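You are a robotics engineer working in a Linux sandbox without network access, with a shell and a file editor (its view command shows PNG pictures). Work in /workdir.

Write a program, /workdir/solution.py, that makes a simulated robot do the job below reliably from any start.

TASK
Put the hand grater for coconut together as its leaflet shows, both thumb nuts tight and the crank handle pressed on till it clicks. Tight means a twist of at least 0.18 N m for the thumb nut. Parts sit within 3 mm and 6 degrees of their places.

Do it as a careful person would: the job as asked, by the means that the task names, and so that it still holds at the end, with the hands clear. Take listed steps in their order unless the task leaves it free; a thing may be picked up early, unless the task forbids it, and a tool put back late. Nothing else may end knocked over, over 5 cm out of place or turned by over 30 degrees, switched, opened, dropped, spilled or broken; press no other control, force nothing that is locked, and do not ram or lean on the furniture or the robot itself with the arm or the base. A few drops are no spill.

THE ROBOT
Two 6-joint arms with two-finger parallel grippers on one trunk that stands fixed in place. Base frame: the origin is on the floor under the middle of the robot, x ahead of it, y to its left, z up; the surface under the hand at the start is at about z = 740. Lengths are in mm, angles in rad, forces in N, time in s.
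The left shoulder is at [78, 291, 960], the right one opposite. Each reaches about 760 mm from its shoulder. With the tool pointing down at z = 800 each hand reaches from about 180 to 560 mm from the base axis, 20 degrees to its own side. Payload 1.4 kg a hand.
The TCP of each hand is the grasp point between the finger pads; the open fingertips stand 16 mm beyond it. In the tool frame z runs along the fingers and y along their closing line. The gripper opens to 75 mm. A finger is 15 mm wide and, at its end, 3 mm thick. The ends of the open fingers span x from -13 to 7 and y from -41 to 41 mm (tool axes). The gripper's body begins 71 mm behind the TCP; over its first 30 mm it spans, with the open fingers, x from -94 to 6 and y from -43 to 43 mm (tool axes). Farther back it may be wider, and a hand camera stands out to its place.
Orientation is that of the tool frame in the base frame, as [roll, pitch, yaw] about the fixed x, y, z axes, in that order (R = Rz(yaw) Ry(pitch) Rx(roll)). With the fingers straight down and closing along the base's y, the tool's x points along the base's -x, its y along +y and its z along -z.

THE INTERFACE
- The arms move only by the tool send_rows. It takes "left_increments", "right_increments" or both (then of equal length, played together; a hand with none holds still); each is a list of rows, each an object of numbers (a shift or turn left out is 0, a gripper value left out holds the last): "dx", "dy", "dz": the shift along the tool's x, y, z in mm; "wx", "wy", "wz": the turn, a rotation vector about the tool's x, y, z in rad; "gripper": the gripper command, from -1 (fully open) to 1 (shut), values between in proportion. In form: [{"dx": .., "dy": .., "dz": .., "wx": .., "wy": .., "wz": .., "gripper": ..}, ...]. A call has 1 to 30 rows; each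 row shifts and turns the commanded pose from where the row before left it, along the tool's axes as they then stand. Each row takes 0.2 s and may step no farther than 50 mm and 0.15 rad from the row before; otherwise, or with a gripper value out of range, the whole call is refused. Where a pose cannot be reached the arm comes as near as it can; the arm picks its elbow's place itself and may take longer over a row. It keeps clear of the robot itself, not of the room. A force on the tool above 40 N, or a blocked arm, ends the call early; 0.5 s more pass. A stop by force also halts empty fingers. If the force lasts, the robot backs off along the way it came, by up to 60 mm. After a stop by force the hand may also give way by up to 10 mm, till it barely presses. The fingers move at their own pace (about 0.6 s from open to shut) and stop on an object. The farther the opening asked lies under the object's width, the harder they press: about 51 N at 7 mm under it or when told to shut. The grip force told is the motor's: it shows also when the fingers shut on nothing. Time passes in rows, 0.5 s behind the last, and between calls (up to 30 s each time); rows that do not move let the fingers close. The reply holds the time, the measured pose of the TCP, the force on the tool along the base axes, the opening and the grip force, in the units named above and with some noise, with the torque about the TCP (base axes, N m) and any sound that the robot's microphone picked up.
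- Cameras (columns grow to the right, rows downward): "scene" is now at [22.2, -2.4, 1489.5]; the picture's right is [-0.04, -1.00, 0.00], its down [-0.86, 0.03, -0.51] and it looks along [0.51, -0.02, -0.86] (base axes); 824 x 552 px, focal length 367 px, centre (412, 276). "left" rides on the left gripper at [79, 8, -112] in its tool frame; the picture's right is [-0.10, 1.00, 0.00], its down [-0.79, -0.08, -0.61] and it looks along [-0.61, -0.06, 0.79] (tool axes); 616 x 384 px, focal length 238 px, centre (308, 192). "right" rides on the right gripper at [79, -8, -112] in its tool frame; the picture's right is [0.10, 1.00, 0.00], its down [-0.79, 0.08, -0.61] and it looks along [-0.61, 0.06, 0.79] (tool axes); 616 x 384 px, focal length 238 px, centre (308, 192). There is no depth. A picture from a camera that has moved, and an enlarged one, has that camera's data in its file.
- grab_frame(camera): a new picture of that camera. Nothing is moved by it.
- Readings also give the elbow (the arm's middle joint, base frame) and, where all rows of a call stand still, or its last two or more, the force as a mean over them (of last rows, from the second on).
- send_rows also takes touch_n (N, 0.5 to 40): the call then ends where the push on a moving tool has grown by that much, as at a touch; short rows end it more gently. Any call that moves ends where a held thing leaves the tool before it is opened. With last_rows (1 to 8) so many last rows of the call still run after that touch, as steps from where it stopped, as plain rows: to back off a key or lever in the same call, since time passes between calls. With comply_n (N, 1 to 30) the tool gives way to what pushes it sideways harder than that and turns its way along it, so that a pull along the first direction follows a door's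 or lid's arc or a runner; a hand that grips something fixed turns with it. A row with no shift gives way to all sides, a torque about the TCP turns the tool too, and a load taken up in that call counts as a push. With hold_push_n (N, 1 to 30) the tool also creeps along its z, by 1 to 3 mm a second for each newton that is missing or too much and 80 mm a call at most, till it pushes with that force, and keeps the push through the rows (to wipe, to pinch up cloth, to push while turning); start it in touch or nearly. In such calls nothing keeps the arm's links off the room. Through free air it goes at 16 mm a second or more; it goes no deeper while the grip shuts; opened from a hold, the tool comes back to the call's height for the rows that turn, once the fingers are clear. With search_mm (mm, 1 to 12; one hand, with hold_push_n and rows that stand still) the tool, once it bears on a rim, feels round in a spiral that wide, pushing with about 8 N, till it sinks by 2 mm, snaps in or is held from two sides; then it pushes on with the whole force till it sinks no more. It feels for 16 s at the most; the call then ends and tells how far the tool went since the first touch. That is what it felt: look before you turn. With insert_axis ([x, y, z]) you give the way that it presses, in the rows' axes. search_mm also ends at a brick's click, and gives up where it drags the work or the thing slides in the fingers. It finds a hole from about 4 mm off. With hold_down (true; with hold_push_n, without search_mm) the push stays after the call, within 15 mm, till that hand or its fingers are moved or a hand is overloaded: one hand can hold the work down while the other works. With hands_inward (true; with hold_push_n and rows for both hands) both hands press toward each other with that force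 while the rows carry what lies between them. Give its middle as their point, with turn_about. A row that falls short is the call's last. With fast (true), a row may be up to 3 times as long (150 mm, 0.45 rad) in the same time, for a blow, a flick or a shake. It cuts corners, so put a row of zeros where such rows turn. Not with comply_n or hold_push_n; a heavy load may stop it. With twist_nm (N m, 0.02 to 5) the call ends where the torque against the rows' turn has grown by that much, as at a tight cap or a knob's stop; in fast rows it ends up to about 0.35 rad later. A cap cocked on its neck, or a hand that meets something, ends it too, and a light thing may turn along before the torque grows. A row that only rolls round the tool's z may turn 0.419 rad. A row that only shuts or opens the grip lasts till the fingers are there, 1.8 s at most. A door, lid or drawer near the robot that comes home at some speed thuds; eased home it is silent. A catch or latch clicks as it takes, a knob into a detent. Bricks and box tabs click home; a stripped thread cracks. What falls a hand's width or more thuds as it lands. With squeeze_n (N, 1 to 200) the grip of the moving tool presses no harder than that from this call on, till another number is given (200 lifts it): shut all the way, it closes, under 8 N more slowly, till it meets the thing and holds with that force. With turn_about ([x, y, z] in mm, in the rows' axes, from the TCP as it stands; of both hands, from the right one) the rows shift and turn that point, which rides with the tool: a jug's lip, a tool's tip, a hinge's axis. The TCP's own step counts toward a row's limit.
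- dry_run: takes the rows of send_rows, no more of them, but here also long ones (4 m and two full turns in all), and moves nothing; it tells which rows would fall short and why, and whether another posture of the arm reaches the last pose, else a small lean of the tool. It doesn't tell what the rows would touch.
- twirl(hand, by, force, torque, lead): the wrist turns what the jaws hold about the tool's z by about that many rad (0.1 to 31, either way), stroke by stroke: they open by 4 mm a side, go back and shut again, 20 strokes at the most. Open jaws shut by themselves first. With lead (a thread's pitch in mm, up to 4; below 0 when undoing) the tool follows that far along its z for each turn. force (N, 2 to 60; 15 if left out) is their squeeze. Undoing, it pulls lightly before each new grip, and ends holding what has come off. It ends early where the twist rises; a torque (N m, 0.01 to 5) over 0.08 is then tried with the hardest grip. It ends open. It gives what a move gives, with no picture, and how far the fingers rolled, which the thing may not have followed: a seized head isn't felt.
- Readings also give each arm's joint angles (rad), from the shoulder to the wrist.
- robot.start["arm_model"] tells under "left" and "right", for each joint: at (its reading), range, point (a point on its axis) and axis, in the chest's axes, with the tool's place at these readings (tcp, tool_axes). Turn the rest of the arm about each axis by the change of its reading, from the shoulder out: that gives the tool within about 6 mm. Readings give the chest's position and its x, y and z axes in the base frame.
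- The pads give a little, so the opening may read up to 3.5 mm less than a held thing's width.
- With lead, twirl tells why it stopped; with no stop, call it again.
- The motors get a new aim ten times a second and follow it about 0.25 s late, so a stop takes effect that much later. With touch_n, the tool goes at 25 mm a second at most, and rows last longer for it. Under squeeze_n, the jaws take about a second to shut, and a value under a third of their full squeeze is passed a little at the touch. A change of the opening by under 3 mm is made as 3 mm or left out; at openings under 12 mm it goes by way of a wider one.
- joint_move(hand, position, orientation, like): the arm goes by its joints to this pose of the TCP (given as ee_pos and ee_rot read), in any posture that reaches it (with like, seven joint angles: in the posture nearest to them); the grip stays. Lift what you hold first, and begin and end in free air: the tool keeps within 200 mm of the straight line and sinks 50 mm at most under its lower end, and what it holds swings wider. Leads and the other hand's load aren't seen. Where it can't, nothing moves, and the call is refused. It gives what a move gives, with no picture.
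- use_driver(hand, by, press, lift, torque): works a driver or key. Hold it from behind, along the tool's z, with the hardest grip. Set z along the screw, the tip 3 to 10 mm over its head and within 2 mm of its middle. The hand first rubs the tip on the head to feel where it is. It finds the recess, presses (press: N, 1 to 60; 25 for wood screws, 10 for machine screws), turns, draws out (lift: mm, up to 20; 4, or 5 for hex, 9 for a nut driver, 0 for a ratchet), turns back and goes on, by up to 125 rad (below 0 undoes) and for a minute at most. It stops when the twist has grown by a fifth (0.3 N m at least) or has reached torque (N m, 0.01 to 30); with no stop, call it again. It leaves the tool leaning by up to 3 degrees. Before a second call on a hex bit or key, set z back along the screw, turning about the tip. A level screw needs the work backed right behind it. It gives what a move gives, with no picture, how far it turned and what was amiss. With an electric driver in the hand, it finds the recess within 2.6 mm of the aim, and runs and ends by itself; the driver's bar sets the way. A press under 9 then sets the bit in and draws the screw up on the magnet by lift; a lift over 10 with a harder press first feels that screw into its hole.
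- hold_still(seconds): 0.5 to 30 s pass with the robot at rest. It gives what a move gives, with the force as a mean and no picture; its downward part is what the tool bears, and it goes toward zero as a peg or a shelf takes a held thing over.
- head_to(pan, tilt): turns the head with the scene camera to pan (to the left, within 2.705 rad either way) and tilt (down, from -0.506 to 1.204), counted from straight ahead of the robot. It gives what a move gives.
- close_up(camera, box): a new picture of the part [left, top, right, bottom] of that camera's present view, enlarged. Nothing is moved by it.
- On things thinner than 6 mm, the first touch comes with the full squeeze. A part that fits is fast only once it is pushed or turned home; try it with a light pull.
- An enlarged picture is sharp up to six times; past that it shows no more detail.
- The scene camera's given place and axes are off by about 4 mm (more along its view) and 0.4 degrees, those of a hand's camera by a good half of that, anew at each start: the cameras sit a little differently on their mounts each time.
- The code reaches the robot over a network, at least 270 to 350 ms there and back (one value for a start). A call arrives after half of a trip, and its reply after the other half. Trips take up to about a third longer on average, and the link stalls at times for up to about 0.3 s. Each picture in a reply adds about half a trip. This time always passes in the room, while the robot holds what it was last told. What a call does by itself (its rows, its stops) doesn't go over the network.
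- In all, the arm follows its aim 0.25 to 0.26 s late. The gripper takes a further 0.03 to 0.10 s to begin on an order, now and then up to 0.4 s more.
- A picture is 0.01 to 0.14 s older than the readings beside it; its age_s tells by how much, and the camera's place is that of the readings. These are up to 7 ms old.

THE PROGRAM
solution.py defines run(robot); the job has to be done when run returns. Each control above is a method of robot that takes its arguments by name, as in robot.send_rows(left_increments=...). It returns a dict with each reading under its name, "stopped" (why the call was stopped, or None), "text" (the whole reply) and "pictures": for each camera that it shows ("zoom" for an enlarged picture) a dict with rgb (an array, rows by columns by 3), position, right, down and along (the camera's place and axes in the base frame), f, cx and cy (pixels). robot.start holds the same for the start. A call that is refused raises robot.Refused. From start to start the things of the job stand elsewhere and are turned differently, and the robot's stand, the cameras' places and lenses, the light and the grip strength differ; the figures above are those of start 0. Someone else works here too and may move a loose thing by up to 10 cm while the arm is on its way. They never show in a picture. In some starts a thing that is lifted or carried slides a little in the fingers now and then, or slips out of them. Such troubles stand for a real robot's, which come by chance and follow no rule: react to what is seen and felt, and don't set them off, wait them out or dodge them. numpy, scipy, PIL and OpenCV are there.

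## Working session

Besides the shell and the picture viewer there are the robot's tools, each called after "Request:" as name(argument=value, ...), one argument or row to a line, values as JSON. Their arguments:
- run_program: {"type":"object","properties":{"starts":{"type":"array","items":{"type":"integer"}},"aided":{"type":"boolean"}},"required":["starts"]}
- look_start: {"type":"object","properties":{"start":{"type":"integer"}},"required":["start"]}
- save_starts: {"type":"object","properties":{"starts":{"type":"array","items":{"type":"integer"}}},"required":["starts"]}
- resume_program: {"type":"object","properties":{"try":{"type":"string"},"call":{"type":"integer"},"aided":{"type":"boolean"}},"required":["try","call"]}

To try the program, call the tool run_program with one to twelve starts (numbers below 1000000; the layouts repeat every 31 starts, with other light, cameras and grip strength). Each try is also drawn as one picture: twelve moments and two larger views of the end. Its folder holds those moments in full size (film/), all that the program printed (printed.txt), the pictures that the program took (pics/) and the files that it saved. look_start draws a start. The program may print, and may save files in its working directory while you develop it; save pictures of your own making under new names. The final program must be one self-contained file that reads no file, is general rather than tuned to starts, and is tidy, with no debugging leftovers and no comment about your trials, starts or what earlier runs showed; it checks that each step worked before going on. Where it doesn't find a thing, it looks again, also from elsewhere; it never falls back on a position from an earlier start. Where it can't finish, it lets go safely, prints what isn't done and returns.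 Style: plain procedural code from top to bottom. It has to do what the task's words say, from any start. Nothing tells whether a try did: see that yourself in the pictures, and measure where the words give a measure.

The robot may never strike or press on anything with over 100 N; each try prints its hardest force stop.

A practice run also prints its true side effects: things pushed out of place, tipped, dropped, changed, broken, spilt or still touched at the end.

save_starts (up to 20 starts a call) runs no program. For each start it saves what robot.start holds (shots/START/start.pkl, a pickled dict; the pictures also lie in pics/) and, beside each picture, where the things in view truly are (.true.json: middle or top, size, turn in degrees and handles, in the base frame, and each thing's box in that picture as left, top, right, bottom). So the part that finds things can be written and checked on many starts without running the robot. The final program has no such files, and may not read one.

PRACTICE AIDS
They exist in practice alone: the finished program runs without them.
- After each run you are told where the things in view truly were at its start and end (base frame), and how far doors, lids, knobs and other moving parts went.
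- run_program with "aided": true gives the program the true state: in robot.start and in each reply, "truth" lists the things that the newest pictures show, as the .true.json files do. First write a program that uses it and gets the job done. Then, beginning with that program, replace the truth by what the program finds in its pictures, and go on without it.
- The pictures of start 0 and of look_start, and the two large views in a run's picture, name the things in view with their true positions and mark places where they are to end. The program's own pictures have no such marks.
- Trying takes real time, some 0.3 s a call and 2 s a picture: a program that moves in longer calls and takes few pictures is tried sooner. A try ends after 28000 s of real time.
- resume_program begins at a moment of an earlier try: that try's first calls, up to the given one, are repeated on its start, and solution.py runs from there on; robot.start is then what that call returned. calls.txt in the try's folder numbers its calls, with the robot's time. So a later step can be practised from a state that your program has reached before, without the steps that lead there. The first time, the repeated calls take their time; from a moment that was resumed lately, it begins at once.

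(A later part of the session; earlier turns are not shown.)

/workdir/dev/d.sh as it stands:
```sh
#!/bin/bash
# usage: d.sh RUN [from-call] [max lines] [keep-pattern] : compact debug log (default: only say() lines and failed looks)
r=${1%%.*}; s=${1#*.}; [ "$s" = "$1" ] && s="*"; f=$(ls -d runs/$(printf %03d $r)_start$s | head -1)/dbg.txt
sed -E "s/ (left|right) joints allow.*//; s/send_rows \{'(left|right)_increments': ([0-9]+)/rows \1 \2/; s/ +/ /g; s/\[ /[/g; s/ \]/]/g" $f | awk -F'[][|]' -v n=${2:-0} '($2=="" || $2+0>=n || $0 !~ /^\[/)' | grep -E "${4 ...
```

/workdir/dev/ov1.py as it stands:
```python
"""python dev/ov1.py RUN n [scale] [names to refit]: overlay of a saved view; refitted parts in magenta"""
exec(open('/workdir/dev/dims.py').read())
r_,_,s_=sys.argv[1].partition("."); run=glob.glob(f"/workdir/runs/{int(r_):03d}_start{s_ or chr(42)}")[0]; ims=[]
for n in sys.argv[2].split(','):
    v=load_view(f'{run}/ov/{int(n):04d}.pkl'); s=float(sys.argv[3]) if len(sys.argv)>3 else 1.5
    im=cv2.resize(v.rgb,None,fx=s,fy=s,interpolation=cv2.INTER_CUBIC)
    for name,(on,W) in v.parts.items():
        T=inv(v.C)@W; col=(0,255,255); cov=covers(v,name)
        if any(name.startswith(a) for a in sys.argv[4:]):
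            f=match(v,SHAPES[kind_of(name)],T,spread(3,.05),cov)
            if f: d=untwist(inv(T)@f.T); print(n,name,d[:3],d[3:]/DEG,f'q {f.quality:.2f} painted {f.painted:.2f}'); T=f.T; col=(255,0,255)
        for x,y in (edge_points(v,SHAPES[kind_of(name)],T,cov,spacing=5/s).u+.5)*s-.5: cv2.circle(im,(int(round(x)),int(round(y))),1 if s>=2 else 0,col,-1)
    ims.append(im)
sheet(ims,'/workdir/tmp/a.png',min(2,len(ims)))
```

```bash
cd /workdir; cat src/m8a_tow.py src/m6_plan.py
```

```text
# ---------------------------------------------------------------- drawing the frame nearer
#
# The thumb nuts are hard to fit with the arm stretched, so a frame that stands far off is slid into easy reach.

EASY_REACH, LIFT = 475., 8.


def farthest_stud(shift):
    studs = apply(where('frame'), [(60, 55, 0), (-60, -55, 0)]) + shift
    return np.min([norm((studs - ARM_BASE[hand][:3, 3])[:, :2], axis=1) for hand in HANDS], 0).max()


def corridor(shift):
    """The cells that the frame comes near when it is slid by that much."""
    corners = apply(where('frame'), SHAPES['frame'].solids[0].corners)
    return footprint(Bag(corners=np.r_[corners, corners + shift]), np.eye(4), 2)


def tow_grip(shift, skip):
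    """The best hand and grip to slide the frame by that much, or None. The named parts will be out of the way."""
    take = where('frame') @ np.array([grip.T for grip in GRIPS['frame']])
    load = [name for name, part in now.parts.items() if part.on == 'frame']
    pull, best = unit(shift) * (10 + 2 * len(load)) + UP * LIFT, None
    things, others = obstacles(skip), obstacles([*skip, *load, 'frame'])
    for hand in HANDS:
        bent = np.abs([wind_up(inv(ARM_BASE[hand]) @ shifted(take, shift * s), pull) for s in (0, 1)]).max((0, 2))
        costs = (take_costs(hand, take) + strain(hand, [take, shifted(take, shift)], pull) + strain(hand, pick_poses(shifted(take, shift)))
                 + np.where(bent < .4, (bent / .2) ** 2, np.inf)
                 + (np.cross(take[:, :3, 3] - where('frame')[:3, 3], unit(shift))[:, 2] / 60) ** 2)
        for k in np.argsort(costs)[:8]:
            if costs[k] < (best.cost if best else np.inf):
                grip = GRIPS['frame'][k]
                cost = costs[k] + crowding(pick_poses(take[k])[:3], grip.opening, things)
                cost += crowding([shifted(take[k], shift * s + UP * dz) for s in (.3, .6, 1) for dz in (0, -12)], grip.opening, others)
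                if cost < (best.cost if best else np.inf):
                    best = Bag(hand=hand, grip=grip, cost=cost, shift=shift, force=pull @ unit(shift))
    return best


def easy_to_take(name, things, limit):
    """Whether some grip takes a loose part from among these things for less than that cost."""
    grips = GRIPS[kind_of(name)]
    take = where(name) @ np.array([grip.T for grip in grips])
    costs = np.min([take_costs(hand, take) for hand in HANDS], 0)
    return any(costs[g] + crowding(pick_poses(take[g])[:3], grips[g].opening, things) < limit for g in np.argsort(costs)[:40])


def hemmed_in(name, built, limits):
    """Whether the frame, with the things to be built on it, makes it cost more than a limit to take a loose part."""
    others = obstacles([n for n, part in now.parts.items() if 'frame' in (n, part.on)])
    return gap(where(name), where('frame'))[0] < 280 and any(
        not easy_to_take(name, obstacles() + built, limit) and easy_to_take(name, others, limit - .7) for limit in limits)


def after_tow(shift, loose):
    """With the frame slid by that much: whether the crank can be pressed on, and which of the loose parts are hemmed in."""
    frame = now.parts['frame']
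    home, frame.pose = frame.pose, shifted(frame.pose, shift)
    fits = any(crank_cost(S) < np.inf for S in HALF_TURNS)
    hemmed = [name for name in loose if fits and hemmed_in(name, [], (4, 20))]
    frame.pose = home
    return fits, hemmed


def tow_plan(gone):
    """Where to slide the frame, how, and which parts are in its way; or None if it is best left where it is.

    The parts named as gone can be fitted first, so it costs nothing if they are in the way.
    """
    def stretch(shift):
        return max(farthest_stud(shift) - EASY_REACH, 0) / 20

    loose = {name: footprint(part.shape, where(name)) for name, part in now.parts.items() if part.on == 'table' and name != 'frame'}
    free, here, choices = now.table & (now.ground <= TABLE), corridor(0), []
    for x, y in product(range(-240, 1, 15), range(-210, 211, 15)):
        shift = np.array([x, y, 0.])
        cost = 1 + stretch(shift) + norm(shift) / 150
        if cost < stretch(0) and free[corridor(shift) & ~here].all():
            way = corridor(shift) & ~here
            blockers = [name for name, cells in loose.items() if (cells & way).any()]
            choices.append((cost + .7 * len(set(blockers) - set(gone)), shift, blockers))
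    choices, tries = sorted((choice for choice in choices if choice[0] < stretch(0)), key=lambda choice: choice[0]), 0
    while choices and tries < 60:
        (_, shift, blockers), tries = choices.pop(0), tries + 1
        plan = tow_grip(shift, blockers)
        fits, hemmed = after_tow(shift, [name for name in loose if name not in blockers]) if plan else (False, [])
        if fits:
            plan.blockers = {name: corridor(shift) | cells_near(where('frame')[:3, 3] + shift, 180 * (name in hemmed))
                             for name in blockers + hemmed}
            stuck = {name for name, keep_clear in plan.blockers.items()
                     if name not in gone and not set_down_plan(name, spots(name, keep_clear))}
            if not stuck:
                return plan
            choices = [choice for choice in choices if not stuck & set(choice[2]) or norm(choice[1] - shift) > 50]
    return None


def tow(hand, grip, shift, force):
    """Pinch a wall and pull, as hard as it takes and a little upward, till the frame has come that far."""
    reach_for(hand, 'frame', grip)
    now.failed.pop()
    set_grip(hand, 0, squeeze_n=200)
    if abs(opening_of(hand) - grip.width) > 4:
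        raise Trouble('the fingers did not close well on the frame')
    start, frame, most = tool(hand), now.parts['frame'], force + 7
    home, force = frame.pose, force - 6
    for _ in range(24):
        come = (tool(hand)[:3, 3] - start[:3, 3]) * (1, 1, 0)
        if (shift - come) @ unit(shift) < 8:
            break
        step = unit(shift - come) * min(20, norm(shift - come))
        pull = unit(step) * force + UP * LIFT
        blocked = play(hand, straight(hand, order_for(hand, shifted(start, come + step), pull), 12.), ends_by='blocked')
        moved = (tool(hand)[:3, 3] - start[:3, 3]) * (1, 1, 0) - come
        say('tow', come + moved, force, err(hand, shifted(start, come + moved)), truth_of('grater frame'))
        stuck = force == most and norm(moved) < 4
        force = min(force + np.clip(.12 * (step - moved) @ unit(step), -2, 2), most)
        frame.pose = shifted(home, come + moved)
        now.way_back[hand] = backed(shifted(start, come + moved), AHEAD)
        doubt_more('frame', flat_spread(where('frame'), 2, .02))
        if blocked or stuck:
            break
    slide(hand, axes(*start[:3, :3].T, tool(hand)[:3, 3]), step=15.)
    set_grip(hand, grip.opening)
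    slide(hand, now.way_back.pop(hand), step=12.)
    must_see(hand, 'frame')


def draw_near(gone=()):
    """Slide the frame nearer, a few times at most, if that is worth it and none of the parts named as gone is in the way."""
    effort = 0
    while effort < 4 and (plan := tow_plan(gone)) and not plan.blockers.keys() & gone:
        say('TOW', plan.hand, plan.shift, list(plan.blockers), untwist(plan.grip.T), round(plan.cost, 1), farthest_stud(0), farthest_stud(plan.shift))
        effort += .3 if plan.blockers else 1
        if plan.blockers:
            move_aside(*next(iter(plan.blockers.items())))
        else:
            now.pan_is_home = False
            tow(plan.hand, plan.grip, plan.shift, plan.force)


# ---------------------------------------------------------------- the steps that need the frame near

def fit_pan(name):
    if now.parts[name].on != 'frame':
        if now.parts[name].on == 'table' and not nudge_plan([where('frame') @ pose((0, 0, 18))]):
            draw_near()
        lay_pan()
    if not nudge_plan([where(name), where('frame') @ pan_home()]):
        draw_near()
    centre_pan()


def bring_frame(_):
    """Blocks that are in the way are fitted first if the hands reach both slots. Sliding shakes the pan about."""
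    blocks = [name for name in ('block 1', 'block 2') if now.parts[name].on == 'table']
    reached = blocks and put_costs(GRIPS['block'], block_goals(), HANDS).min((0, 2)).reshape(-1, 2).min(1).max() < 2.5
    draw_near(blocks if reached else ())
    if not now.pan_is_home:
        note_pan(0, 2.5, 0)
        centre_pan()


def fit_roller(name):
    """Parts that the grater would hem in are moved off while they can still be taken."""
    built = [(SHAPES['roller'], where('frame') @ S @ pose((0, 0, 100))) for S in HALF_TURNS]
    for loose in NAMES[NAMES.index(name) + 1:]:
        if now.parts[name].on == 'table' and hemmed_in(loose, built, (2.2, 4, 20)):
            plan = set_down_plan(loose, spots(loose, cells_near(where('frame')[:3, 3], 190)))
            if plan:
                move(loose, plan)
        if loose == 'hopper':
            built.append((SHAPES[loose], where('frame') @ pose((0, 0, 128))))
    seat(name, roller_goals)
# ---------------------------------------------------------------- choosing hands and grips

def grips_at(point, closing, width, opening, tilts=range(-60, 61, 10), down=(0, 0, -1), cost=0., beyond=0., aside=2., fits=True, slack=10.):
    """Grips that close on a point of a part along a line, either way round, tilted about that line.

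    A grip that does not fit is only good for moving the part about on the table. To let go, the fingers open by slack.
    """
    found = []
    for y in (np.array(closing, float), -np.array(closing, float)):
        for tilt in tilts:
            z = rot(y * tilt * DEG) @ down
            found.append(Bag(T=axes(np.cross(y, z), y, z, point) @ pose((aside, 0, -beyond)), width=width, opening=opening,
                             cost=cost + (tilt / 60) ** 2, fits=fits, loose=width + slack))
    return found


def spins(axis, step):
    return [pose(w=np.array(axis) * a * DEG) for a in range(0, 360, step)]


def spun(grips, turns):
    return [Bag(**{**vars(grip), 'T': S @ grip.T}) for S in turns for grip in grips]


HALF_TURNS = spins(UP, 180)
GRIPS = dict(
    pan=spun(sum([grips_at((x, 63.7, 29), (0, 1, 0), 2.6, 16, tilts=range(-40, 41, 10), cost=abs(x) / 80, slack=30)
                  for x in (0, 22, -22)]
                 + [grips_at((46.7, y, 27), (1, 0, 0), 2.6, 16, cost=.5, slack=16) for y in (0, 46, -46)], []), HALF_TURNS),
    block=spun(grips_at((0, 14, 33), (1, 0, 0), 23, 42)
               + grips_at((0, 12, 11), (1, 0, 0), 23, 42, (-50, -40, -20, 0, 20, 40, 50), UP, 2., fits=False)
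               + grips_at((-10, 0, 24), (0, 1, 0), 40, 56, (-130, -110, -90, -70, -50, -40, 40, 50, 90), cost=1., beyond=8, fits=False)
               + grips_at((-10, 0, 14), (0, 1, 0), 40, 56, (-50, -40, 40, 50), UP, 2., 8, fits=False)
               + sum([grips_at((-6, y, 22), UP, 44, 60, range(-40, 41, 20), (1, 0, 0), 1., 4, fits=False) for y in (13, -13)], [])
               + grips_at((0, 12, 24), (1, 0, 0), 23, 42, (-110, -90, -70, 70, 90, 110), fits=False), HALF_TURNS)
    + grips_at((0, 0, 26), (0, 1, 0), 40, 58, cost=1., aside=5.5, fits=False),
    roller=spun(grips_at((2, 0, 0), (0, 1, 0), 46, 70, tilts=range(-45, 46, 15)), spins((1, 0, 0), 15)),
    hopper=grips_at((0, 0, 36), (0, 1, 0), 56, 75) + grips_at((0, 0, 36), (1, 0, 0), 66, 75, cost=.3),
    nut=spun(grips_at((0, 0, 21), (0, 1, 0), 26, 42, tilts=range(-45, 46, 15)), spins(UP, 15)[:12])
    + spun(grips_at((0, 0, 21), (0, 1, 0), 26, 40, range(-130, 131, 10), cost=1., beyond=10, aside=1., fits=False),
           [pose(w=UP * turn * DEG) for turn in (0, 15, -15)])
    + spun(grips_at((0, 0, 13.8), UP, 27.6, 42, [0], (1, 0, 0), 2., 10, 1., False), spins(UP, 15))
    + spun(grips_at((0, 0, 5), (0, 1, 0), 15.6, 32, (-50, -40, -20, 0, 20, 40, 50), UP, 1., 13, 1., False), spins(UP, 30)[:6]),
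    crank=sum([grips_at((21.7, 0, -28), (1, 0, 0), 6.6, 26, range(-40, 41, 10), (0, s, 0), beyond=8)
               + grips_at((21.7, 0, -28), (1, 0, 0), 6.6, 26, (-55, -45, -35, 35, 45, 55), (0, s, 0), 1., 13, fits=False)
               + grips_at((9, 0, 0), (0, 0, 1), 26.2, 44, range(-60, 61, 15), (0, s, 0), 1., 10, fits=False)
               + grips_at((12.5, 0, 0), (1, 0, 0), 25, 44, range(-60, 61, 15), (0, s, 0), 1., 10, fits=False)
               + grips_at((50, 0, -55), (0, 0, 1), 20.4, 40, range(-45, 46, 15), (0, s, 0), 1., 10, fits=False) for s in (1, -1)], []),
    pusher=spun(grips_at((0, 0, 73), (0, 1, 0), 30, 54, tilts=range(-60, 61, 15)), spins(UP, 15)[:12])
    + spun(grips_at((0, 0, 73), (0, 1, 0), 30, 54, (-85, 85), fits=False), spins(UP, 90)[:2]),
    frame=spun(sum([grips_at((60, y, 112), (1, 0, 0), 16, 36) for y in (-50, 50)], []), HALF_TURNS))
AHEAD = 45.


def backed(T, d):
    return T @ pose((0, 0, -d))


def pick_poses(T):
    """The poses that a pick with the tool at T goes through."""
    return [T, backed(T, AHEAD / 2), backed(T, AHEAD), shifted(T, UP * 35)]


def strain(hand, stacks, push=None):
    """A cost for how near the joints come to their limits in these poses; endless if too near."""
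    room = np.min([joint_room(hand, T, push) for T in stacks], 0)
    return np.where(room > .04 - .025 * now.daring, 1.5 * np.exp(-np.abs(room) / .12), np.inf)


def crowding(poses, opening, things):
    """A cost for how near the gripper comes to things in these poses; endless if too near."""
    least = np.inf
    for T in poses:
        least = min(least, hand_room(T, opening, things))
        if least < 1.5 - 3 * now.daring:
            return np.inf
    return 1.5 * np.exp(-least / 3)


def blindness(hand, T, opening, name, S, things):
    """A cost for how little the camera sees of a part at S when the tool is at T; endless if too little."""
    back = inv(T @ mount(hand))
    covers = [(finger_solids(opening), inv(mount(hand)), 1.5)] + [(thing.solids, back @ R, .3) for thing, R in things]
    count = len(edge_points(now.lens[hand], SHAPES[kind_of(name)], back @ S, covers).u)
    return 8 * np.exp(-count / 12) if count > 15 else np.inf


def bad_luck(hand, T):
    """A cost for each time that a try with the tool near T has failed."""
    return .8 * sum(hand == tried and gap(T, S) @ np.array([1, 100]) < 50 for tried, S in now.failed)


def put_poses(goal, grip):
    T = goal.T @ grip.T
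    return [T, shifted(T, goal.above / 2), backed(T, 30)]


def over_table(T, grip):
    """Whether the gripper stays over the table when it takes a part at T with that grip."""
    return apply(T @ grip.T, gripper_shape(grip.opening).corners)[:, 2].min() > TABLE + 2.5


def take_costs(hand, take):
    """What it costs in strain and lean to pick with the tool at each of a stack of poses."""
    corners = apply(take, np.array([(x, s * y, z) for s in (1, -1) for x, y, z in (
        (109., 29, -96), (109, 29, -139), (-98, 34, -215), (-97, 46, -61), (12, 46, -61))]))
    room = np.minimum(corners[..., 2] - TABLE, off_platform(corners)).min(-1)
    return np.where(room < 2, np.inf, strain(hand, pick_poses(take)) + 1 + take[..., 2, 2] + 2 * np.exp(-np.abs(room) / 12))


def put_costs(grips, goals, hands):
    """What it costs in strain and lean to put a part down: for each hand, goal and grip."""
    put = np.array([goal.T for goal in goals])[:, None] @ np.array([grip.T for grip in grips])
    above = np.array([goal.above for goal in goals])[:, None]
    costs = np.array([strain(hand, [put, shifted(put, above), backed(put, 30)]) for hand in hands])
    if goals[0].push:
        costs += [strain(hand, [put], -unit(above) * goals[0].push) for hand in hands]
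    own = [grip.cost if grip.fits or goals[0].on == 'table' else np.inf for grip in grips]
    return costs + 1 + put[..., 2, 2] + own + np.array([[goal.cost] for goal in goals])


def choose(name, goals, start=None, patience=300):
    """The best hand, grip and goal to take a part from its pose, or from start, to one of the goals, or None."""
    hands, grips, things, best = HANDS, GRIPS[kind_of(name)], obstacles([name]), None
    at_start, checks, holder = {}, 0, now.parts[name].on
    if not goals:
        return None
    if holder in HANDS and start is None:
        hands, grips, at_start = [holder], [Bag(**{**vars(now.grip[holder]), 'T': inv(relative(name))})], {0: 0}
    start = where(name) if start is None else start
    take = start @ np.array([grip.T for grip in grips])
    costs = put_costs(grips, goals, hands) + (0 if at_start else np.array([take_costs(hand, take) for hand in hands])[:, None])
    costs += np.array([[bad_luck(hand, T) for T in take] for hand in hands])[:, None]
    for index in np.argsort(costs, axis=None):
        h, k, g = np.unravel_index(index, costs.shape)
        if costs[h, k, g] >= (best.cost - .15 if best else np.inf) or checks > patience:
            break
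        if g not in at_start:
            at_start[g] = crowding(pick_poses(take[g])[:3], grips[g].opening, things + [(now.parts[name].shape, start)])
        cost = costs[h, k, g] + at_start[g]
        if cost < (best.cost if best else np.inf):
            checks += 1
            cost += crowding(put_poses(goals[k], grips[g]), grips[g].loose, things)
            if cost < np.inf and goals[k].on != 'table':
                cost += blindness(hands[h], goals[k].T @ grips[g].T, grips[g].width, name, goals[k].T, things)
            if cost < (best.cost if best else np.inf):
                best = Bag(hand=hands[h], grip=grips[g], goal=goals[k], cost=cost)
    return best


def goal_on(on, T, above, cost=0., push=0.):
    """A place for a part on the frame or the table, and where it is brought first, in that carrier's axes."""
    S = where(on)
    return Bag(on=on, pose=T, T=S @ T, above=S[:3, :3] @ above, way=-unit(np.array(above, float)), far=norm(above),
               cost=cost, push=push)


def footprint(body, T, grow=0):
    """The cells under a body at T."""
    cells = np.zeros(CELLS, np.uint8)
    corners = (apply(T, body.corners)[:, 1::-1] - CORNER[::-1]) / CELL - .5
    cv2.fillConvexPoly(cells, cv2.convexHull(np.int32(corners * 16)), 1, shift=4)
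    return cv2.dilate(cells, np.ones((2 * grow + 1,) * 2)) > 0


def elbow_room(things, keep_clear):
    """For each cell, how far off the table's edge, the clutter, the things and the cells to keep clear are."""
    free = (now.ground <= TABLE) & ~np.any([footprint(*thing) for thing in things] + [~now.table | keep_clear], 0)
    return cv2.distanceTransform(np.uint8(free), cv2.DIST_L2, 5) * CELL


def lies_as(name):
    """The way of lying that is nearest to how a part lies, or lay before it was picked up."""
    on = now.parts[name].on
    T = now.picked_at[on] @ relative(name) if on in HANDS else where(name)
    return max(OUTLINES[kind_of(name)], key=lambda sort: rot(sort.rest)[2] @ T[2, :3])


def spots(name, keep_clear=False, sort=None):
    """Places on the table for a part, off the cells to keep clear."""
    body, sort, found = now.parts[name].shape, sort or lies_as(name), []
    room = elbow_room(obstacles([name]), keep_clear)
    start, middle = resting(kind_of(name), sort), apply(where(name), sort.core) * (1, 1, 0)
    places = np.stack(np.meshgrid(np.arange(200, 700, 20), np.arange(-700, 701, 20), [0]), -1).reshape(-1, 3)
    places = places[(room[cell_of(places)] > 20) & (np.hypot(places[:, 0] - 60, np.abs(places[:, 1]) - 300) < 560)]
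    for turn in spins(UP, 20):
        least = room[cell_of(apply(turn @ start, body.dots[::3]) + places[:, None])].min(1)
        found += [goal_on('table', shifted(turn @ start, p), UP * 30, 4 * np.exp(-free / 20) + norm(p - middle) / 500)
                  for p, free in zip(places, least) if free > 0]
    return found


def set_down_plan(name, places):
    """The best plan to set a part down on one of the cheapest places, or a few others, at which it has room."""
    places, things = sorted(places, key=lambda place: place.cost), obstacles([name])
    return choose(name, [place for place in places[:150] + places[150::1 + len(places) // 150]
                         if room_for(now.parts[name].shape, shifted(place.T, UP * 12), things, 10.) > 7])


def relay(name, goals, sort=None):
    """A plan that sets a part down where it can be taken anew for one of the goals, or None."""
    grips, things = GRIPS[kind_of(name)], obstacles([name])
    G, places = np.array([grip.T for grip in grips]), goals and spots(name, sort=sort)
    if not places:
        return None
    S, costs = min(places, key=lambda place: place.cost).T, put_costs(grips, goals, HANDS)
    ends = np.full((len(HANDS), len(grips)), np.inf)
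    for h, g in zip(*np.nonzero(np.isfinite(costs.min(1)) & [over_table(S, grip) for grip in grips])):
        for k in np.argsort(costs[h, :, g])[:12 if goals[0].on == 'table' else 3]:
            if ends[h, g] == np.inf > costs[h, k, g]:
                ends[h, g] = costs[h, k, g] + crowding(put_poses(goals[k], grips[g]), grips[g].loose, things)
    useful = np.argsort(ends.min(0))[:24]
    take = np.array([place.T for place in places])[:, None] @ G[useful]
    again = np.min([take_costs(hand, take) + ends[h, useful] for h, hand in enumerate(HANDS)], (0, 2))
    for place, cost in zip(places, again):
        place.cost += cost
    places = [place for place in places if place.cost < np.inf]
    for _ in range(12):
        plan = set_down_plan(name, places)
        if not plan or choose(name, goals, start=plan.goal.T):
            return plan
        places = [place for place in places if gap(place.T, plan.goal.T) @ np.array([1, 80]) > 60]
    return None


def turn_up(name):
    """A plan that lays a tipped part down so that it can be set upright from there, or else tips over one that is upside down."""
    first, *tipped = OUTLINES[kind_of(name)]
    upright = sorted(spots(name, sort=first), key=lambda place: place.cost)[:2000:23]
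    plan = next(filter(None, (relay(name, upright, sort) for sort in tipped[:2])), None)
    leaning = Bag(core=first.core, rest=np.array([0, 112, 0]) * DEG)
    return plan or where(name)[2, 2] < -.9 and set_down_plan(name, spots(name, sort=leaning))
```

```bash
cd /workdir; dev/d.sh 49.70 95 50; python dev/ov1.py 49.70 107,113,127 1.0; ls runs/049_start70 runs/049_start70/film
```

```text
[95|164] pan [0.23 -1.21 18.04 0.04 0. -0.23] friction 1.7 tip [-0.57 9. 22.06]
[97|168] pan [-0.06 -0.79 18.01 -0. 0. -0.3] friction 1.9 tip [-0.95 9.79 22.09]
[100|173] pan after [-0.63 -1.39 17.93 -0.04 -0.04 -1.18]
[101|175] CHECKPOINT 101 pan
[101|175] TRUTH frame [573.0, 10.0, 812.0] -90.0 | pan [-1. 0. 36.] y180 t0
[101|175] DONE pan
[101|175] TOW right [-105. -135. 0.] ['roller', 'crank', 'pusher'] [-60. 51.29 110.47 1.7 1.7 -0.79] 1.0 623.2573284893713 479.85069630405684
[101|175] MOVE roller left 2.52 [0. 0. 0. 0. 3.14 0.] [440. 180. 1.05]
[107|188] reach 44 [-0.15 -3.66 13.51] [1.06 0.38 0.22]
[109|191] reach 44 [0.28 -3.67 13.07] [1.37 0.39 0.49]
[111|195] reach 44 [0.07 -3.57 13.5] [1.1 0.25 0.37]
[113|198] reach 44 [0.22 -3.83 13.22] [1.16 0.35 0.36]
[115|204] rows left 1, 'squeeze_n': 200} pos [442.3 26.7 796.5] F [3.6 -1.9 0.4] M [0. 0.02 -0.01] w 58.2 g 0.1 STOP stopped in row 1 (left hand): the force on the tool passed its limit at 40 N (the readings are from aft
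[116|205] hold_still {'seconds': 0.5} stops so far: 1, the hardest at 40 N
[116|205] TROUBLE frame the fingers did not close well on the roller 
[119|209] TOW right [-105. -135. 0.] ['roller', 'crank', 'pusher'] [-60. 51.29 110.47 1.7 1.7 -0.79] 1.0 623.4274061341263 480.0849411465297
[119|209] MOVE roller left 2.93 [0.27 0. -1. 0. 2.62 0.] [440. 180. 1.05]
[125|221] reach 56 [28.46 -6.16 40.51] [2.76 2.13 -1.29]
[127|225] reach 56 [4.13 9.06 8.26] [-0.82 0.54 0.25]
[129|229] reach 56 [4. 9.34 8.42] [-1.15 -0.12 0.88]
[131|232] reach 56 [3.86 9.43 8.4] [-1.37 0.08 0.6]
[132|235] rows left 14} pos [444.1 57. 821.2] F [0.5 0.3 0.9] M [0.01 0. 0.02] w 70.1 g 0.1 STOP stopped in row 8 (left hand): the force on the tool passed its limit at 44 N (the readings are from after the stop); the co
[132|235] TROUBLE frame the left arm stopped: stopped in row 8 (left hand): the force on the tool passed its limit at 44 N (the readings are from after the stop); the commanded pose is now the measured one 
[133|237] rows left 4} pos [442.4 58.9 816.1] F [0.1 0.6 0.5] M [-0.04 -0.01 0.01] w 69.1 g 0.1 STOP stopped in row 4 (left hand): the force on the tool passed its limit at 46 N (the readings are from after the stop); th
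[133|237] TROUBLE frame the left arm stopped: stopped in row 4 (left hand): the force on the tool passed its limit at 46 N (the readings are from after the stop); the commanded pose is now the measured one 
[136|242] hold_still {'seconds': 0.5} stops so far: 3, the hardest at 46 N
[137|244] CHECKPOINT 137 frame
[137|244] TRUTH frame [573.0, 10.0, 812.0] -90.0 | pan [-1. 1. 36.] y180 t0
[137|244] DONE frame
[137|244] PLAN block 1 left 1.51 [0. 15.73 32. 1.93 1.93 -0.52] [60. 0. 82. 0. 0. 0.]
[139|267] look left ('block 1',) ok=False f=720 1.9s corr 8.0mm 1.57deg fra 21/60/100/3.2 rol 194/32/49/1.5! blo1 402/22/0/1.3! blo2 262/28/32/1.8!
[139|267] TROUBLE block 1 the left camera does not find the block 1 
[141|272] look left ('block 1',) ok=False f=721 2.0s corr 9.2mm 1.87deg rol 63/37/89/1.8! blo1 263/16/0/2.4! blo2 299/75/65/2.0 nut1 16/81/75/2.3
[144|282] look left ('block 1',) ok=False f=720 2.1s corr 4.4mm 0.68deg rol 163/31/58/3.1! blo1 216/8/0/2.7! blo2 339/75/99/2.0
[147|287] sighting block 1 0.75 [360. -2.5 0.87] [0. 0. 0.]
[148|287] sighting block 1 0.57 [360. -2.5 0.87] [180. 0. 0.]
[149|287] sighting block 1 0 [360. -2.5 2.44] [0. 0. 0.]
[149|287] view left missing [] unsure ['block 1']
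[152|296] confirm block 1 0.61
[152|296] view left missing [] unsure []
[152|296] PLAN block 1 left 1.4 [0. 15.73 32. 1.93 1.93 -0.52] [60. 0. 82. 0. 0. 0.]
[155|305] rows left 4} pos [339. 10.8 761.5] F [-0.7 0.3 3.3] M [-0.03 0.06 -0.01] w 42.2 g 0.0 STOP stopped in row 4 (left hand): the force on the tool passed its limit at 40 N (the readings are from after the stop); th
[155|305] TROUBLE block 1 the left arm stopped: stopped in row 4 (left hand): the force on the tool passed its limit at 40 N (the readings are from after the stop); the commanded pose is now the measured one 
[155|305] PLAN block 1 right 1.63 [-0. -12.47 31.71 1.82 1.82 -0.66] [-60. 0. 82. 0. 0. -0.]
[156|307] rows left 27} pos [339.5 9.6 761.1] F [0.7 -0.2 4.7] M [-0.03 0.08 -0.06] w 42.2 g 0.1 STOP stopped in row 4 (left hand): the force on the tool passed its limit at 43 N (the readings are from after the stop); t
[156|307] TROUBLE block 1 the left arm stopped: stopped in row 4 (left hand): the force on the tool passed its limit at 43 N (the readings are from after the stop); the commanded pose is now the measured one 
[156|307] PLAN block 1 right 1.63 [-0. -12.47 31.71 1.82 1.82 -0.66] [-60. 0. 82. 0. 0. -0.]
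[157|309] rows left 27} pos [340.6 9.1 760.9] F [0.3 0.5 3.7] M [-0.04 0.12 -0.06] w 42.2 g 0.0 STOP stopped in row 3 (left hand): the force on the tool passed its limit at 46 N (the readings are from after the stop); th
[157|309] TROUBLE block 1 the left arm stopped: stopped in row 3 (left hand): the force on the tool passed its limit at 46 N (the readings are from after the stop); the commanded pose is now the measured one 
[157|309] PLAN block 1 right 1.63 [-0. -12.47 31.71 1.82 1.82 -0.66] [-60. 0. 82. 0. 0. -0.]
runs/049_start70:
calls.txt
ck101.pkl
ck137.pkl
ck52.pkl
dbg.txt
film
film.png
log.pkl
ov
pics
printed.txt
solution.py

runs/049_start70/film:
00_0s.png
01_16s.png
02_40s.png
03_61s.png
04_84s.png
05_103s.png
06_133s.png
07_160s.png
08_192s.png
09_229s.png
10_282s.png
11_318s.png
```

View /workdir/tmp/a.png

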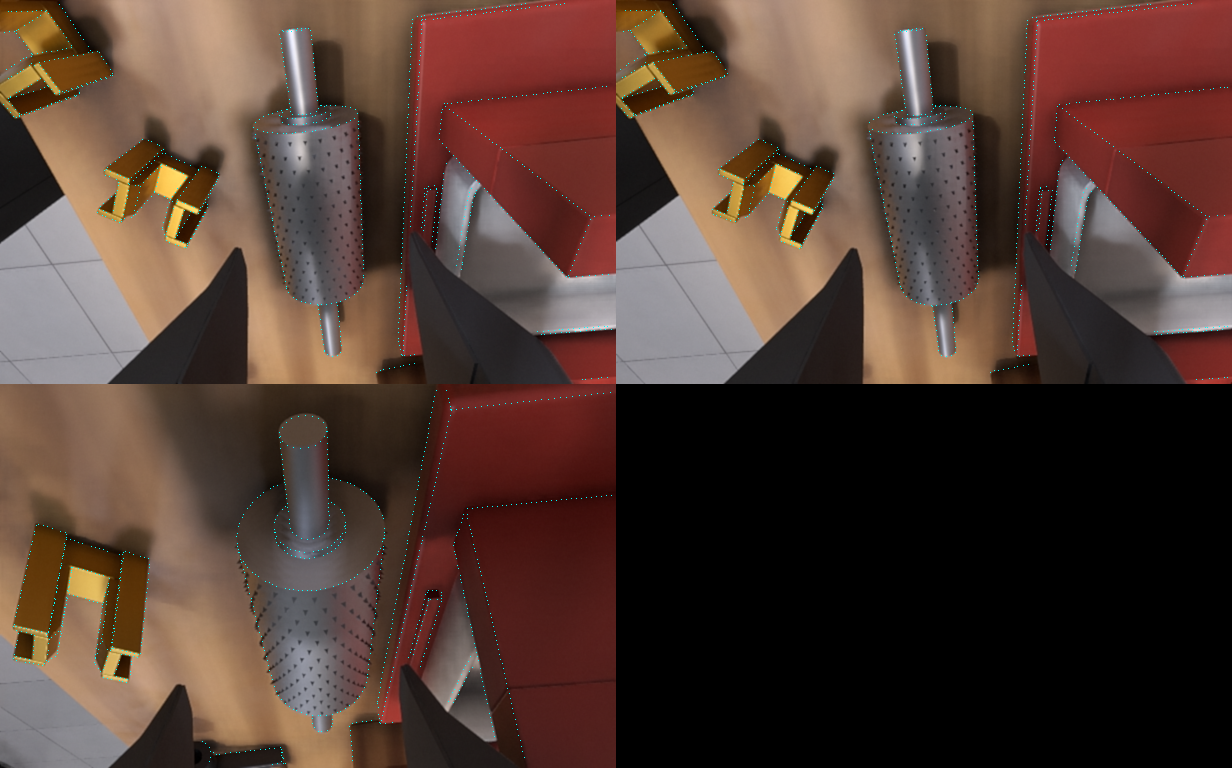

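```bash
cd /workdir; grep "^\[\(10[2-9]\|11[0-5]\)|" runs/049_start70/dbg.txt | cut -c1-220; cat dev/ov1.py; cat tmp/r5.py; cat src/m2_parts.py
```

```text
[102|182] send_rows {'left_increments': 18} pos [447.5  30.5 887.4] F [-0.3  0.  -0.1] M [-0.05 -0.04  0.02] w 70.1 g 0.1  left joints allow a turn about the tool's z of: [1.047, -2.967]
[103|182] look left ('roller',) ok=True f=426 1.6s corr 2.5mm 0.46deg fra 616/67/100/1.4 pan 155/62/79/3.1 rol 258/72/65/1.1 pus 15/80/60/0.7 blo1 235/77/73/0.9 blo2 224/78/95/0.7
[104|184] send_rows {'left_increments': 3} pos [445.5  28.7 820.2] F [ 1.2 -0.3  1.8] M [-0.21 -0.11  0.03] w 70.1 g 0.1  left joints allow a turn about the tool's z of: [1.047, -2.967]
[105|184] look left ('roller',) ok=True f=361 1.8s corr 0.3mm 0.06deg fra 433/69/100/0.5 pan 105/75/94/1.7 rol 277/77/76/1.2 blo1 279/77/97/0.9 blo2 216/81/95/0.7
[106|188] send_rows {'left_increments': 9} pos [445.9  28.7 818.4] F [-0.8  1.4  3.9] M [-0.35 -0.29 -0.03] w 70.1 g 0.0  left joints allow a turn about the tool's z of: [1.047, -2.967]
[107|188] look left ('roller',) ok=True f=360 1.5s corr 1.1mm 0.08deg fra 437/70/100/1.2 pan 107/75/94/1.5 rol 278/76/74/0.8 blo1 279/77/99/0.5 blo2 213/82/96/0.4
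[107|188] reach 44 [-0.15 -3.66 13.51] [1.06 0.38 0.22]
[108|191] send_rows {'left_increments': 9} pos [445.6  28.  817.3] F [-3.8  3.6  5.8] M [-0.66 -0.58 -0.03] w 69.8 g 0.1  left joints allow a turn about the tool's z of: [1.047, -2.967]
[109|191] look left ('roller',) ok=True f=358 1.4s corr 0.8mm 0.07deg fra 447/70/100/1.1 pan 109/74/97/1.3 rol 275/76/73/0.7 blo1 280/78/98/0.4 blo2 211/81/95/0.4
[109|191] reach 44 [ 0.28 -3.67 13.07] [1.37 0.39 0.49]
[110|195] send_rows {'left_increments': 9} pos [445.3  27.7 817.3] F [-3.5  4.4  9.9] M [-1.01 -0.77 -0.08] w 69.8 g 0.0  left joints allow a turn about the tool's z of: [1.047, -2.967]
[111|195] look left ('roller',) ok=True f=359 1.6s corr 0.7mm 0.14deg fra 444/69/100/1.0 pan 107/77/97/1.3 rol 278/76/73/0.7 blo1 279/77/98/0.5 blo2 213/81/96/0.4
[111|195] reach 44 [ 0.07 -3.57 13.5 ] [1.1  0.25 0.37]
[112|198] send_rows {'left_increments': 9} pos [445.   27.2 816.6] F [-5.2  5.4 11. ] M [-1.1  -0.95 -0.11] w 69.8 g 0.0  left joints allow a turn about the tool's z of: [1.047, -3.142]
[113|198] look left ('roller',) ok=True f=359 1.7s corr 0.8mm 0.11deg fra 444/69/100/1.5 pan 106/76/96/1.3 rol 276/76/70/0.9 blo1 276/77/99/0.4 blo2 212/81/95/0.6
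[113|198] reach 44 [ 0.22 -3.83 13.22] [1.16 0.35 0.36]
[114|203] send_rows {'left_increments': 13} pos [446.1  25.9 812.1] F [-12.3   9.3  25.8] M [-2.47 -2.12 -0.35] w 69.1 g 0.0  left joints allow a turn about the tool's z of: [1.047, -3.142]
[115|204] send_rows {'left_increments': 1, 'squeeze_n': 200} pos [442.3  26.7 796.5] F [ 3.6 -1.9  0.4] M [ 0.    0.02 -0.01] w 58.2 g 0.1 STOP stopped in row 1 (left hand): the force on the tool passed its limit at 40 N
"""python dev/ov1.py RUN n [scale] [names to refit]: overlay of a saved view; refitted parts in magenta"""
exec(open('/workdir/dev/dims.py').read())
r_,_,s_=sys.argv[1].partition("."); run=glob.glob(f"/workdir/runs/{int(r_):03d}_start{s_ or chr(42)}")[0]; ims=[]
for n in sys.argv[2].split(','):
    v=load_view(f'{run}/ov/{int(n):04d}.pkl'); s=float(sys.argv[3]) if len(sys.argv)>3 else 1.5
    im=cv2.resize(v.rgb,None,fx=s,fy=s,interpolation=cv2.INTER_CUBIC)
    for name,(on,W) in v.parts.items():
        T=inv(v.C)@W; col=(0,255,255); cov=covers(v,name)
        if any(name.startswith(a) for a in sys.argv[4:]):
            f=match(v,SHAPES[kind_of(name)],T,spread(3,.05),cov)
            if f: d=untwist(inv(T)@f.T); print(n,name,d[:3],d[3:]/DEG,f'q {f.quality:.2f} painted {f.painted:.2f}'); T=f.T; col=(255,0,255)
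        for x,y in (edge_points(v,SHAPES[kind_of(name)],T,cov,spacing=5/s).u+.5)*s-.5: cv2.circle(im,(int(round(x)),int(round(y))),1 if s>=2 else 0,col,-1)
    ims.append(im)
sheet(ims,'/workdir/tmp/a.png',min(2,len(ims)))
import sys,re; sys.path.insert(0,'/workdir/dev'); import lib; lib.load(globals())
L=pickle.load(open('runs/049_start63/log.pkl','rb'))
for e in L:
    if e['n'] in (253,255,257,258,259):
        print(e['n'],e['reply'].get('left_joint angles'))
        for r in e['args'].get('left_increments',[])[:30]: print('   ',np.round([r.get(k,0) for k in ('dx','dy','dz','wx','wy','wz','gripper')],3))
# ---------------------------------------------------------------- the parts

def frame_solids():
    """x runs along the roller."""
    solids = [box(-100, 100, -80, 80, 0, 18, paint='red', bevel=3.)]
    for s in (1, -1):
        solids.append(box(s * 52, s * 68, -68, 68, 18, 82, paint='red', bevel=.7))
        for t in (1, -1):
            pillar = [(t * 14.5, 82), (t * 68, 82), (t * 68, 128), (t * 17.5, 128), (t * 14.5, 125)]
            solids.append(prism(pillar, s * 52, s * 68, axis=0, paint='red', bevel=.7))
        solids.append(lathe([(128, 3), (143, 3), (144, 2)], at=(s * 60, s * 55), sides=12))
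        solids.append(box(-30, 30, s * 67.5, s * 73, 18, 22.3, paint='red', bevel=.8))
    return solids


def pan_solids():
    def rounded(x, y, r):
        t = np.linspace(0, np.pi / 2, 5)
        return np.concatenate([np.c_[np.cos(t + k * np.pi / 2), np.sin(t + k * np.pi / 2)] * r + (a * (x - r), b * (y - r))
                               for k, (a, b) in enumerate([(1, 1), (-1, 1), (-1, -1), (1, -1)])])
    outer, inner = rounded(48, 65, 9.5), rounded(45.4, 62.4, 6.9)
    return [prism(rounded(45.8, 62.8, 7.3), 0, 2.6)] + [prism([outer[k - 1], outer[k], inner[k], inner[k - 1]], 1.6, 36, bevel=.15)
                                     for k in range(len(outer))]


def block_solids():
    look = dict(paint='brass', bevel=.3)
    solids = [box(-8.7, 8.7, -6.5, 6.5, 0, 12, **look)]
    for t in (1, -1):
        solids.append(prism([(t * 6.5, 0), (t * 14, 0), (t * 14, 44), (t * 9.5, 44), (t * 6.5, 40)], -8.7, 8.7, axis=0, **look))
        solids += [box(s * 8.7, s * 11.5, t * 10, t * 20, 0, 44, **look) for s in (1, -1)]
    return solids


def roller_solids():
    """x runs from the drum's middle to the long end."""
    return [lathe([(a, r), (b, r)], axis=0, sides=sides, bevel=.4) for a, b, r, sides in (
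        (-44.5, 44.5, 23, 36), (-47, -44.5, 11, 24), (44.5, 47, 11, 24), (-76, -47, 6, 20), (47, 106, 6, 20))]


def hopper_solids():
    solids = [box(-70, 70, -68, -25.5, 0, 2.5, bevel=.2), box(-70, 70, 25.5, 68, 0, 2.5, bevel=.2)]
    for s in (1, -1):
        solids += [box(s * 30.5, s * 70, -25.5, 25.5, 0, 2.5, bevel=.2), box(-33, 33, s * 25.5, s * 28, 2.5, 50, bevel=.3),
                   box(s * 30.5, s * 33, -25.5, 25.5, 2.5, 50, bevel=.3), lathe([(2.4, 4), (2.7, 4)], at=(s * 60, s * 55), sides=12)]
    return solids


def nut_solids():
    return [lathe([(0, 7.8), (14, 7.8)], paint='black', bevel=.5), lathe([(14, 13.4), (27.6, 13.4)], paint='black', bevel=.7)]


def crank_solids():
    """x runs from the bore's mouth outward; the arm hangs along -z."""
    return [lathe([(0, 13.1), (25, 13.1)], axis=0, paint='black', bevel=.7),
            box(18.4, 25, -6.8, 6.8, -65, -11.3, paint='black', bevel=.7),
            lathe([(25, 7), (29, 10.2), (65, 10.2), (69, 7)], at=(0, -55), axis=0, paint='wood', crease=1.2)]


def pusher_solids():
    knob = [(64.5, 10.5), (65.1, 12.8), (66.8, 14.4), (69, 15), (78, 15), (80.2, 14.4), (81.9, 12.8), (82.5, 10.5)]
    return [box(-27.5, 27.5, -24, 24, 0, 46, paint='wood', bevel=1.5), box(-34, 34, -29, 29, 46, 52, paint='wood', bevel=.5),
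            lathe([(52, 10.5), (64.5, 10.5)], paint='wood', sides=16), lathe(knob, paint='wood')]


SHAPES = {kind: shape(solids()) for kind, solids in dict(
    frame=frame_solids, pan=pan_solids, block=block_solids, roller=roller_solids, hopper=hopper_solids,
    nut=nut_solids, crank=crank_solids, pusher=pusher_solids).items()}
NAMES = ('frame', 'pan', 'block 1', 'block 2', 'roller', 'hopper', 'nut 1', 'nut 2', 'crank', 'pusher')


def kind_of(name):
    return name.split()[0]
```

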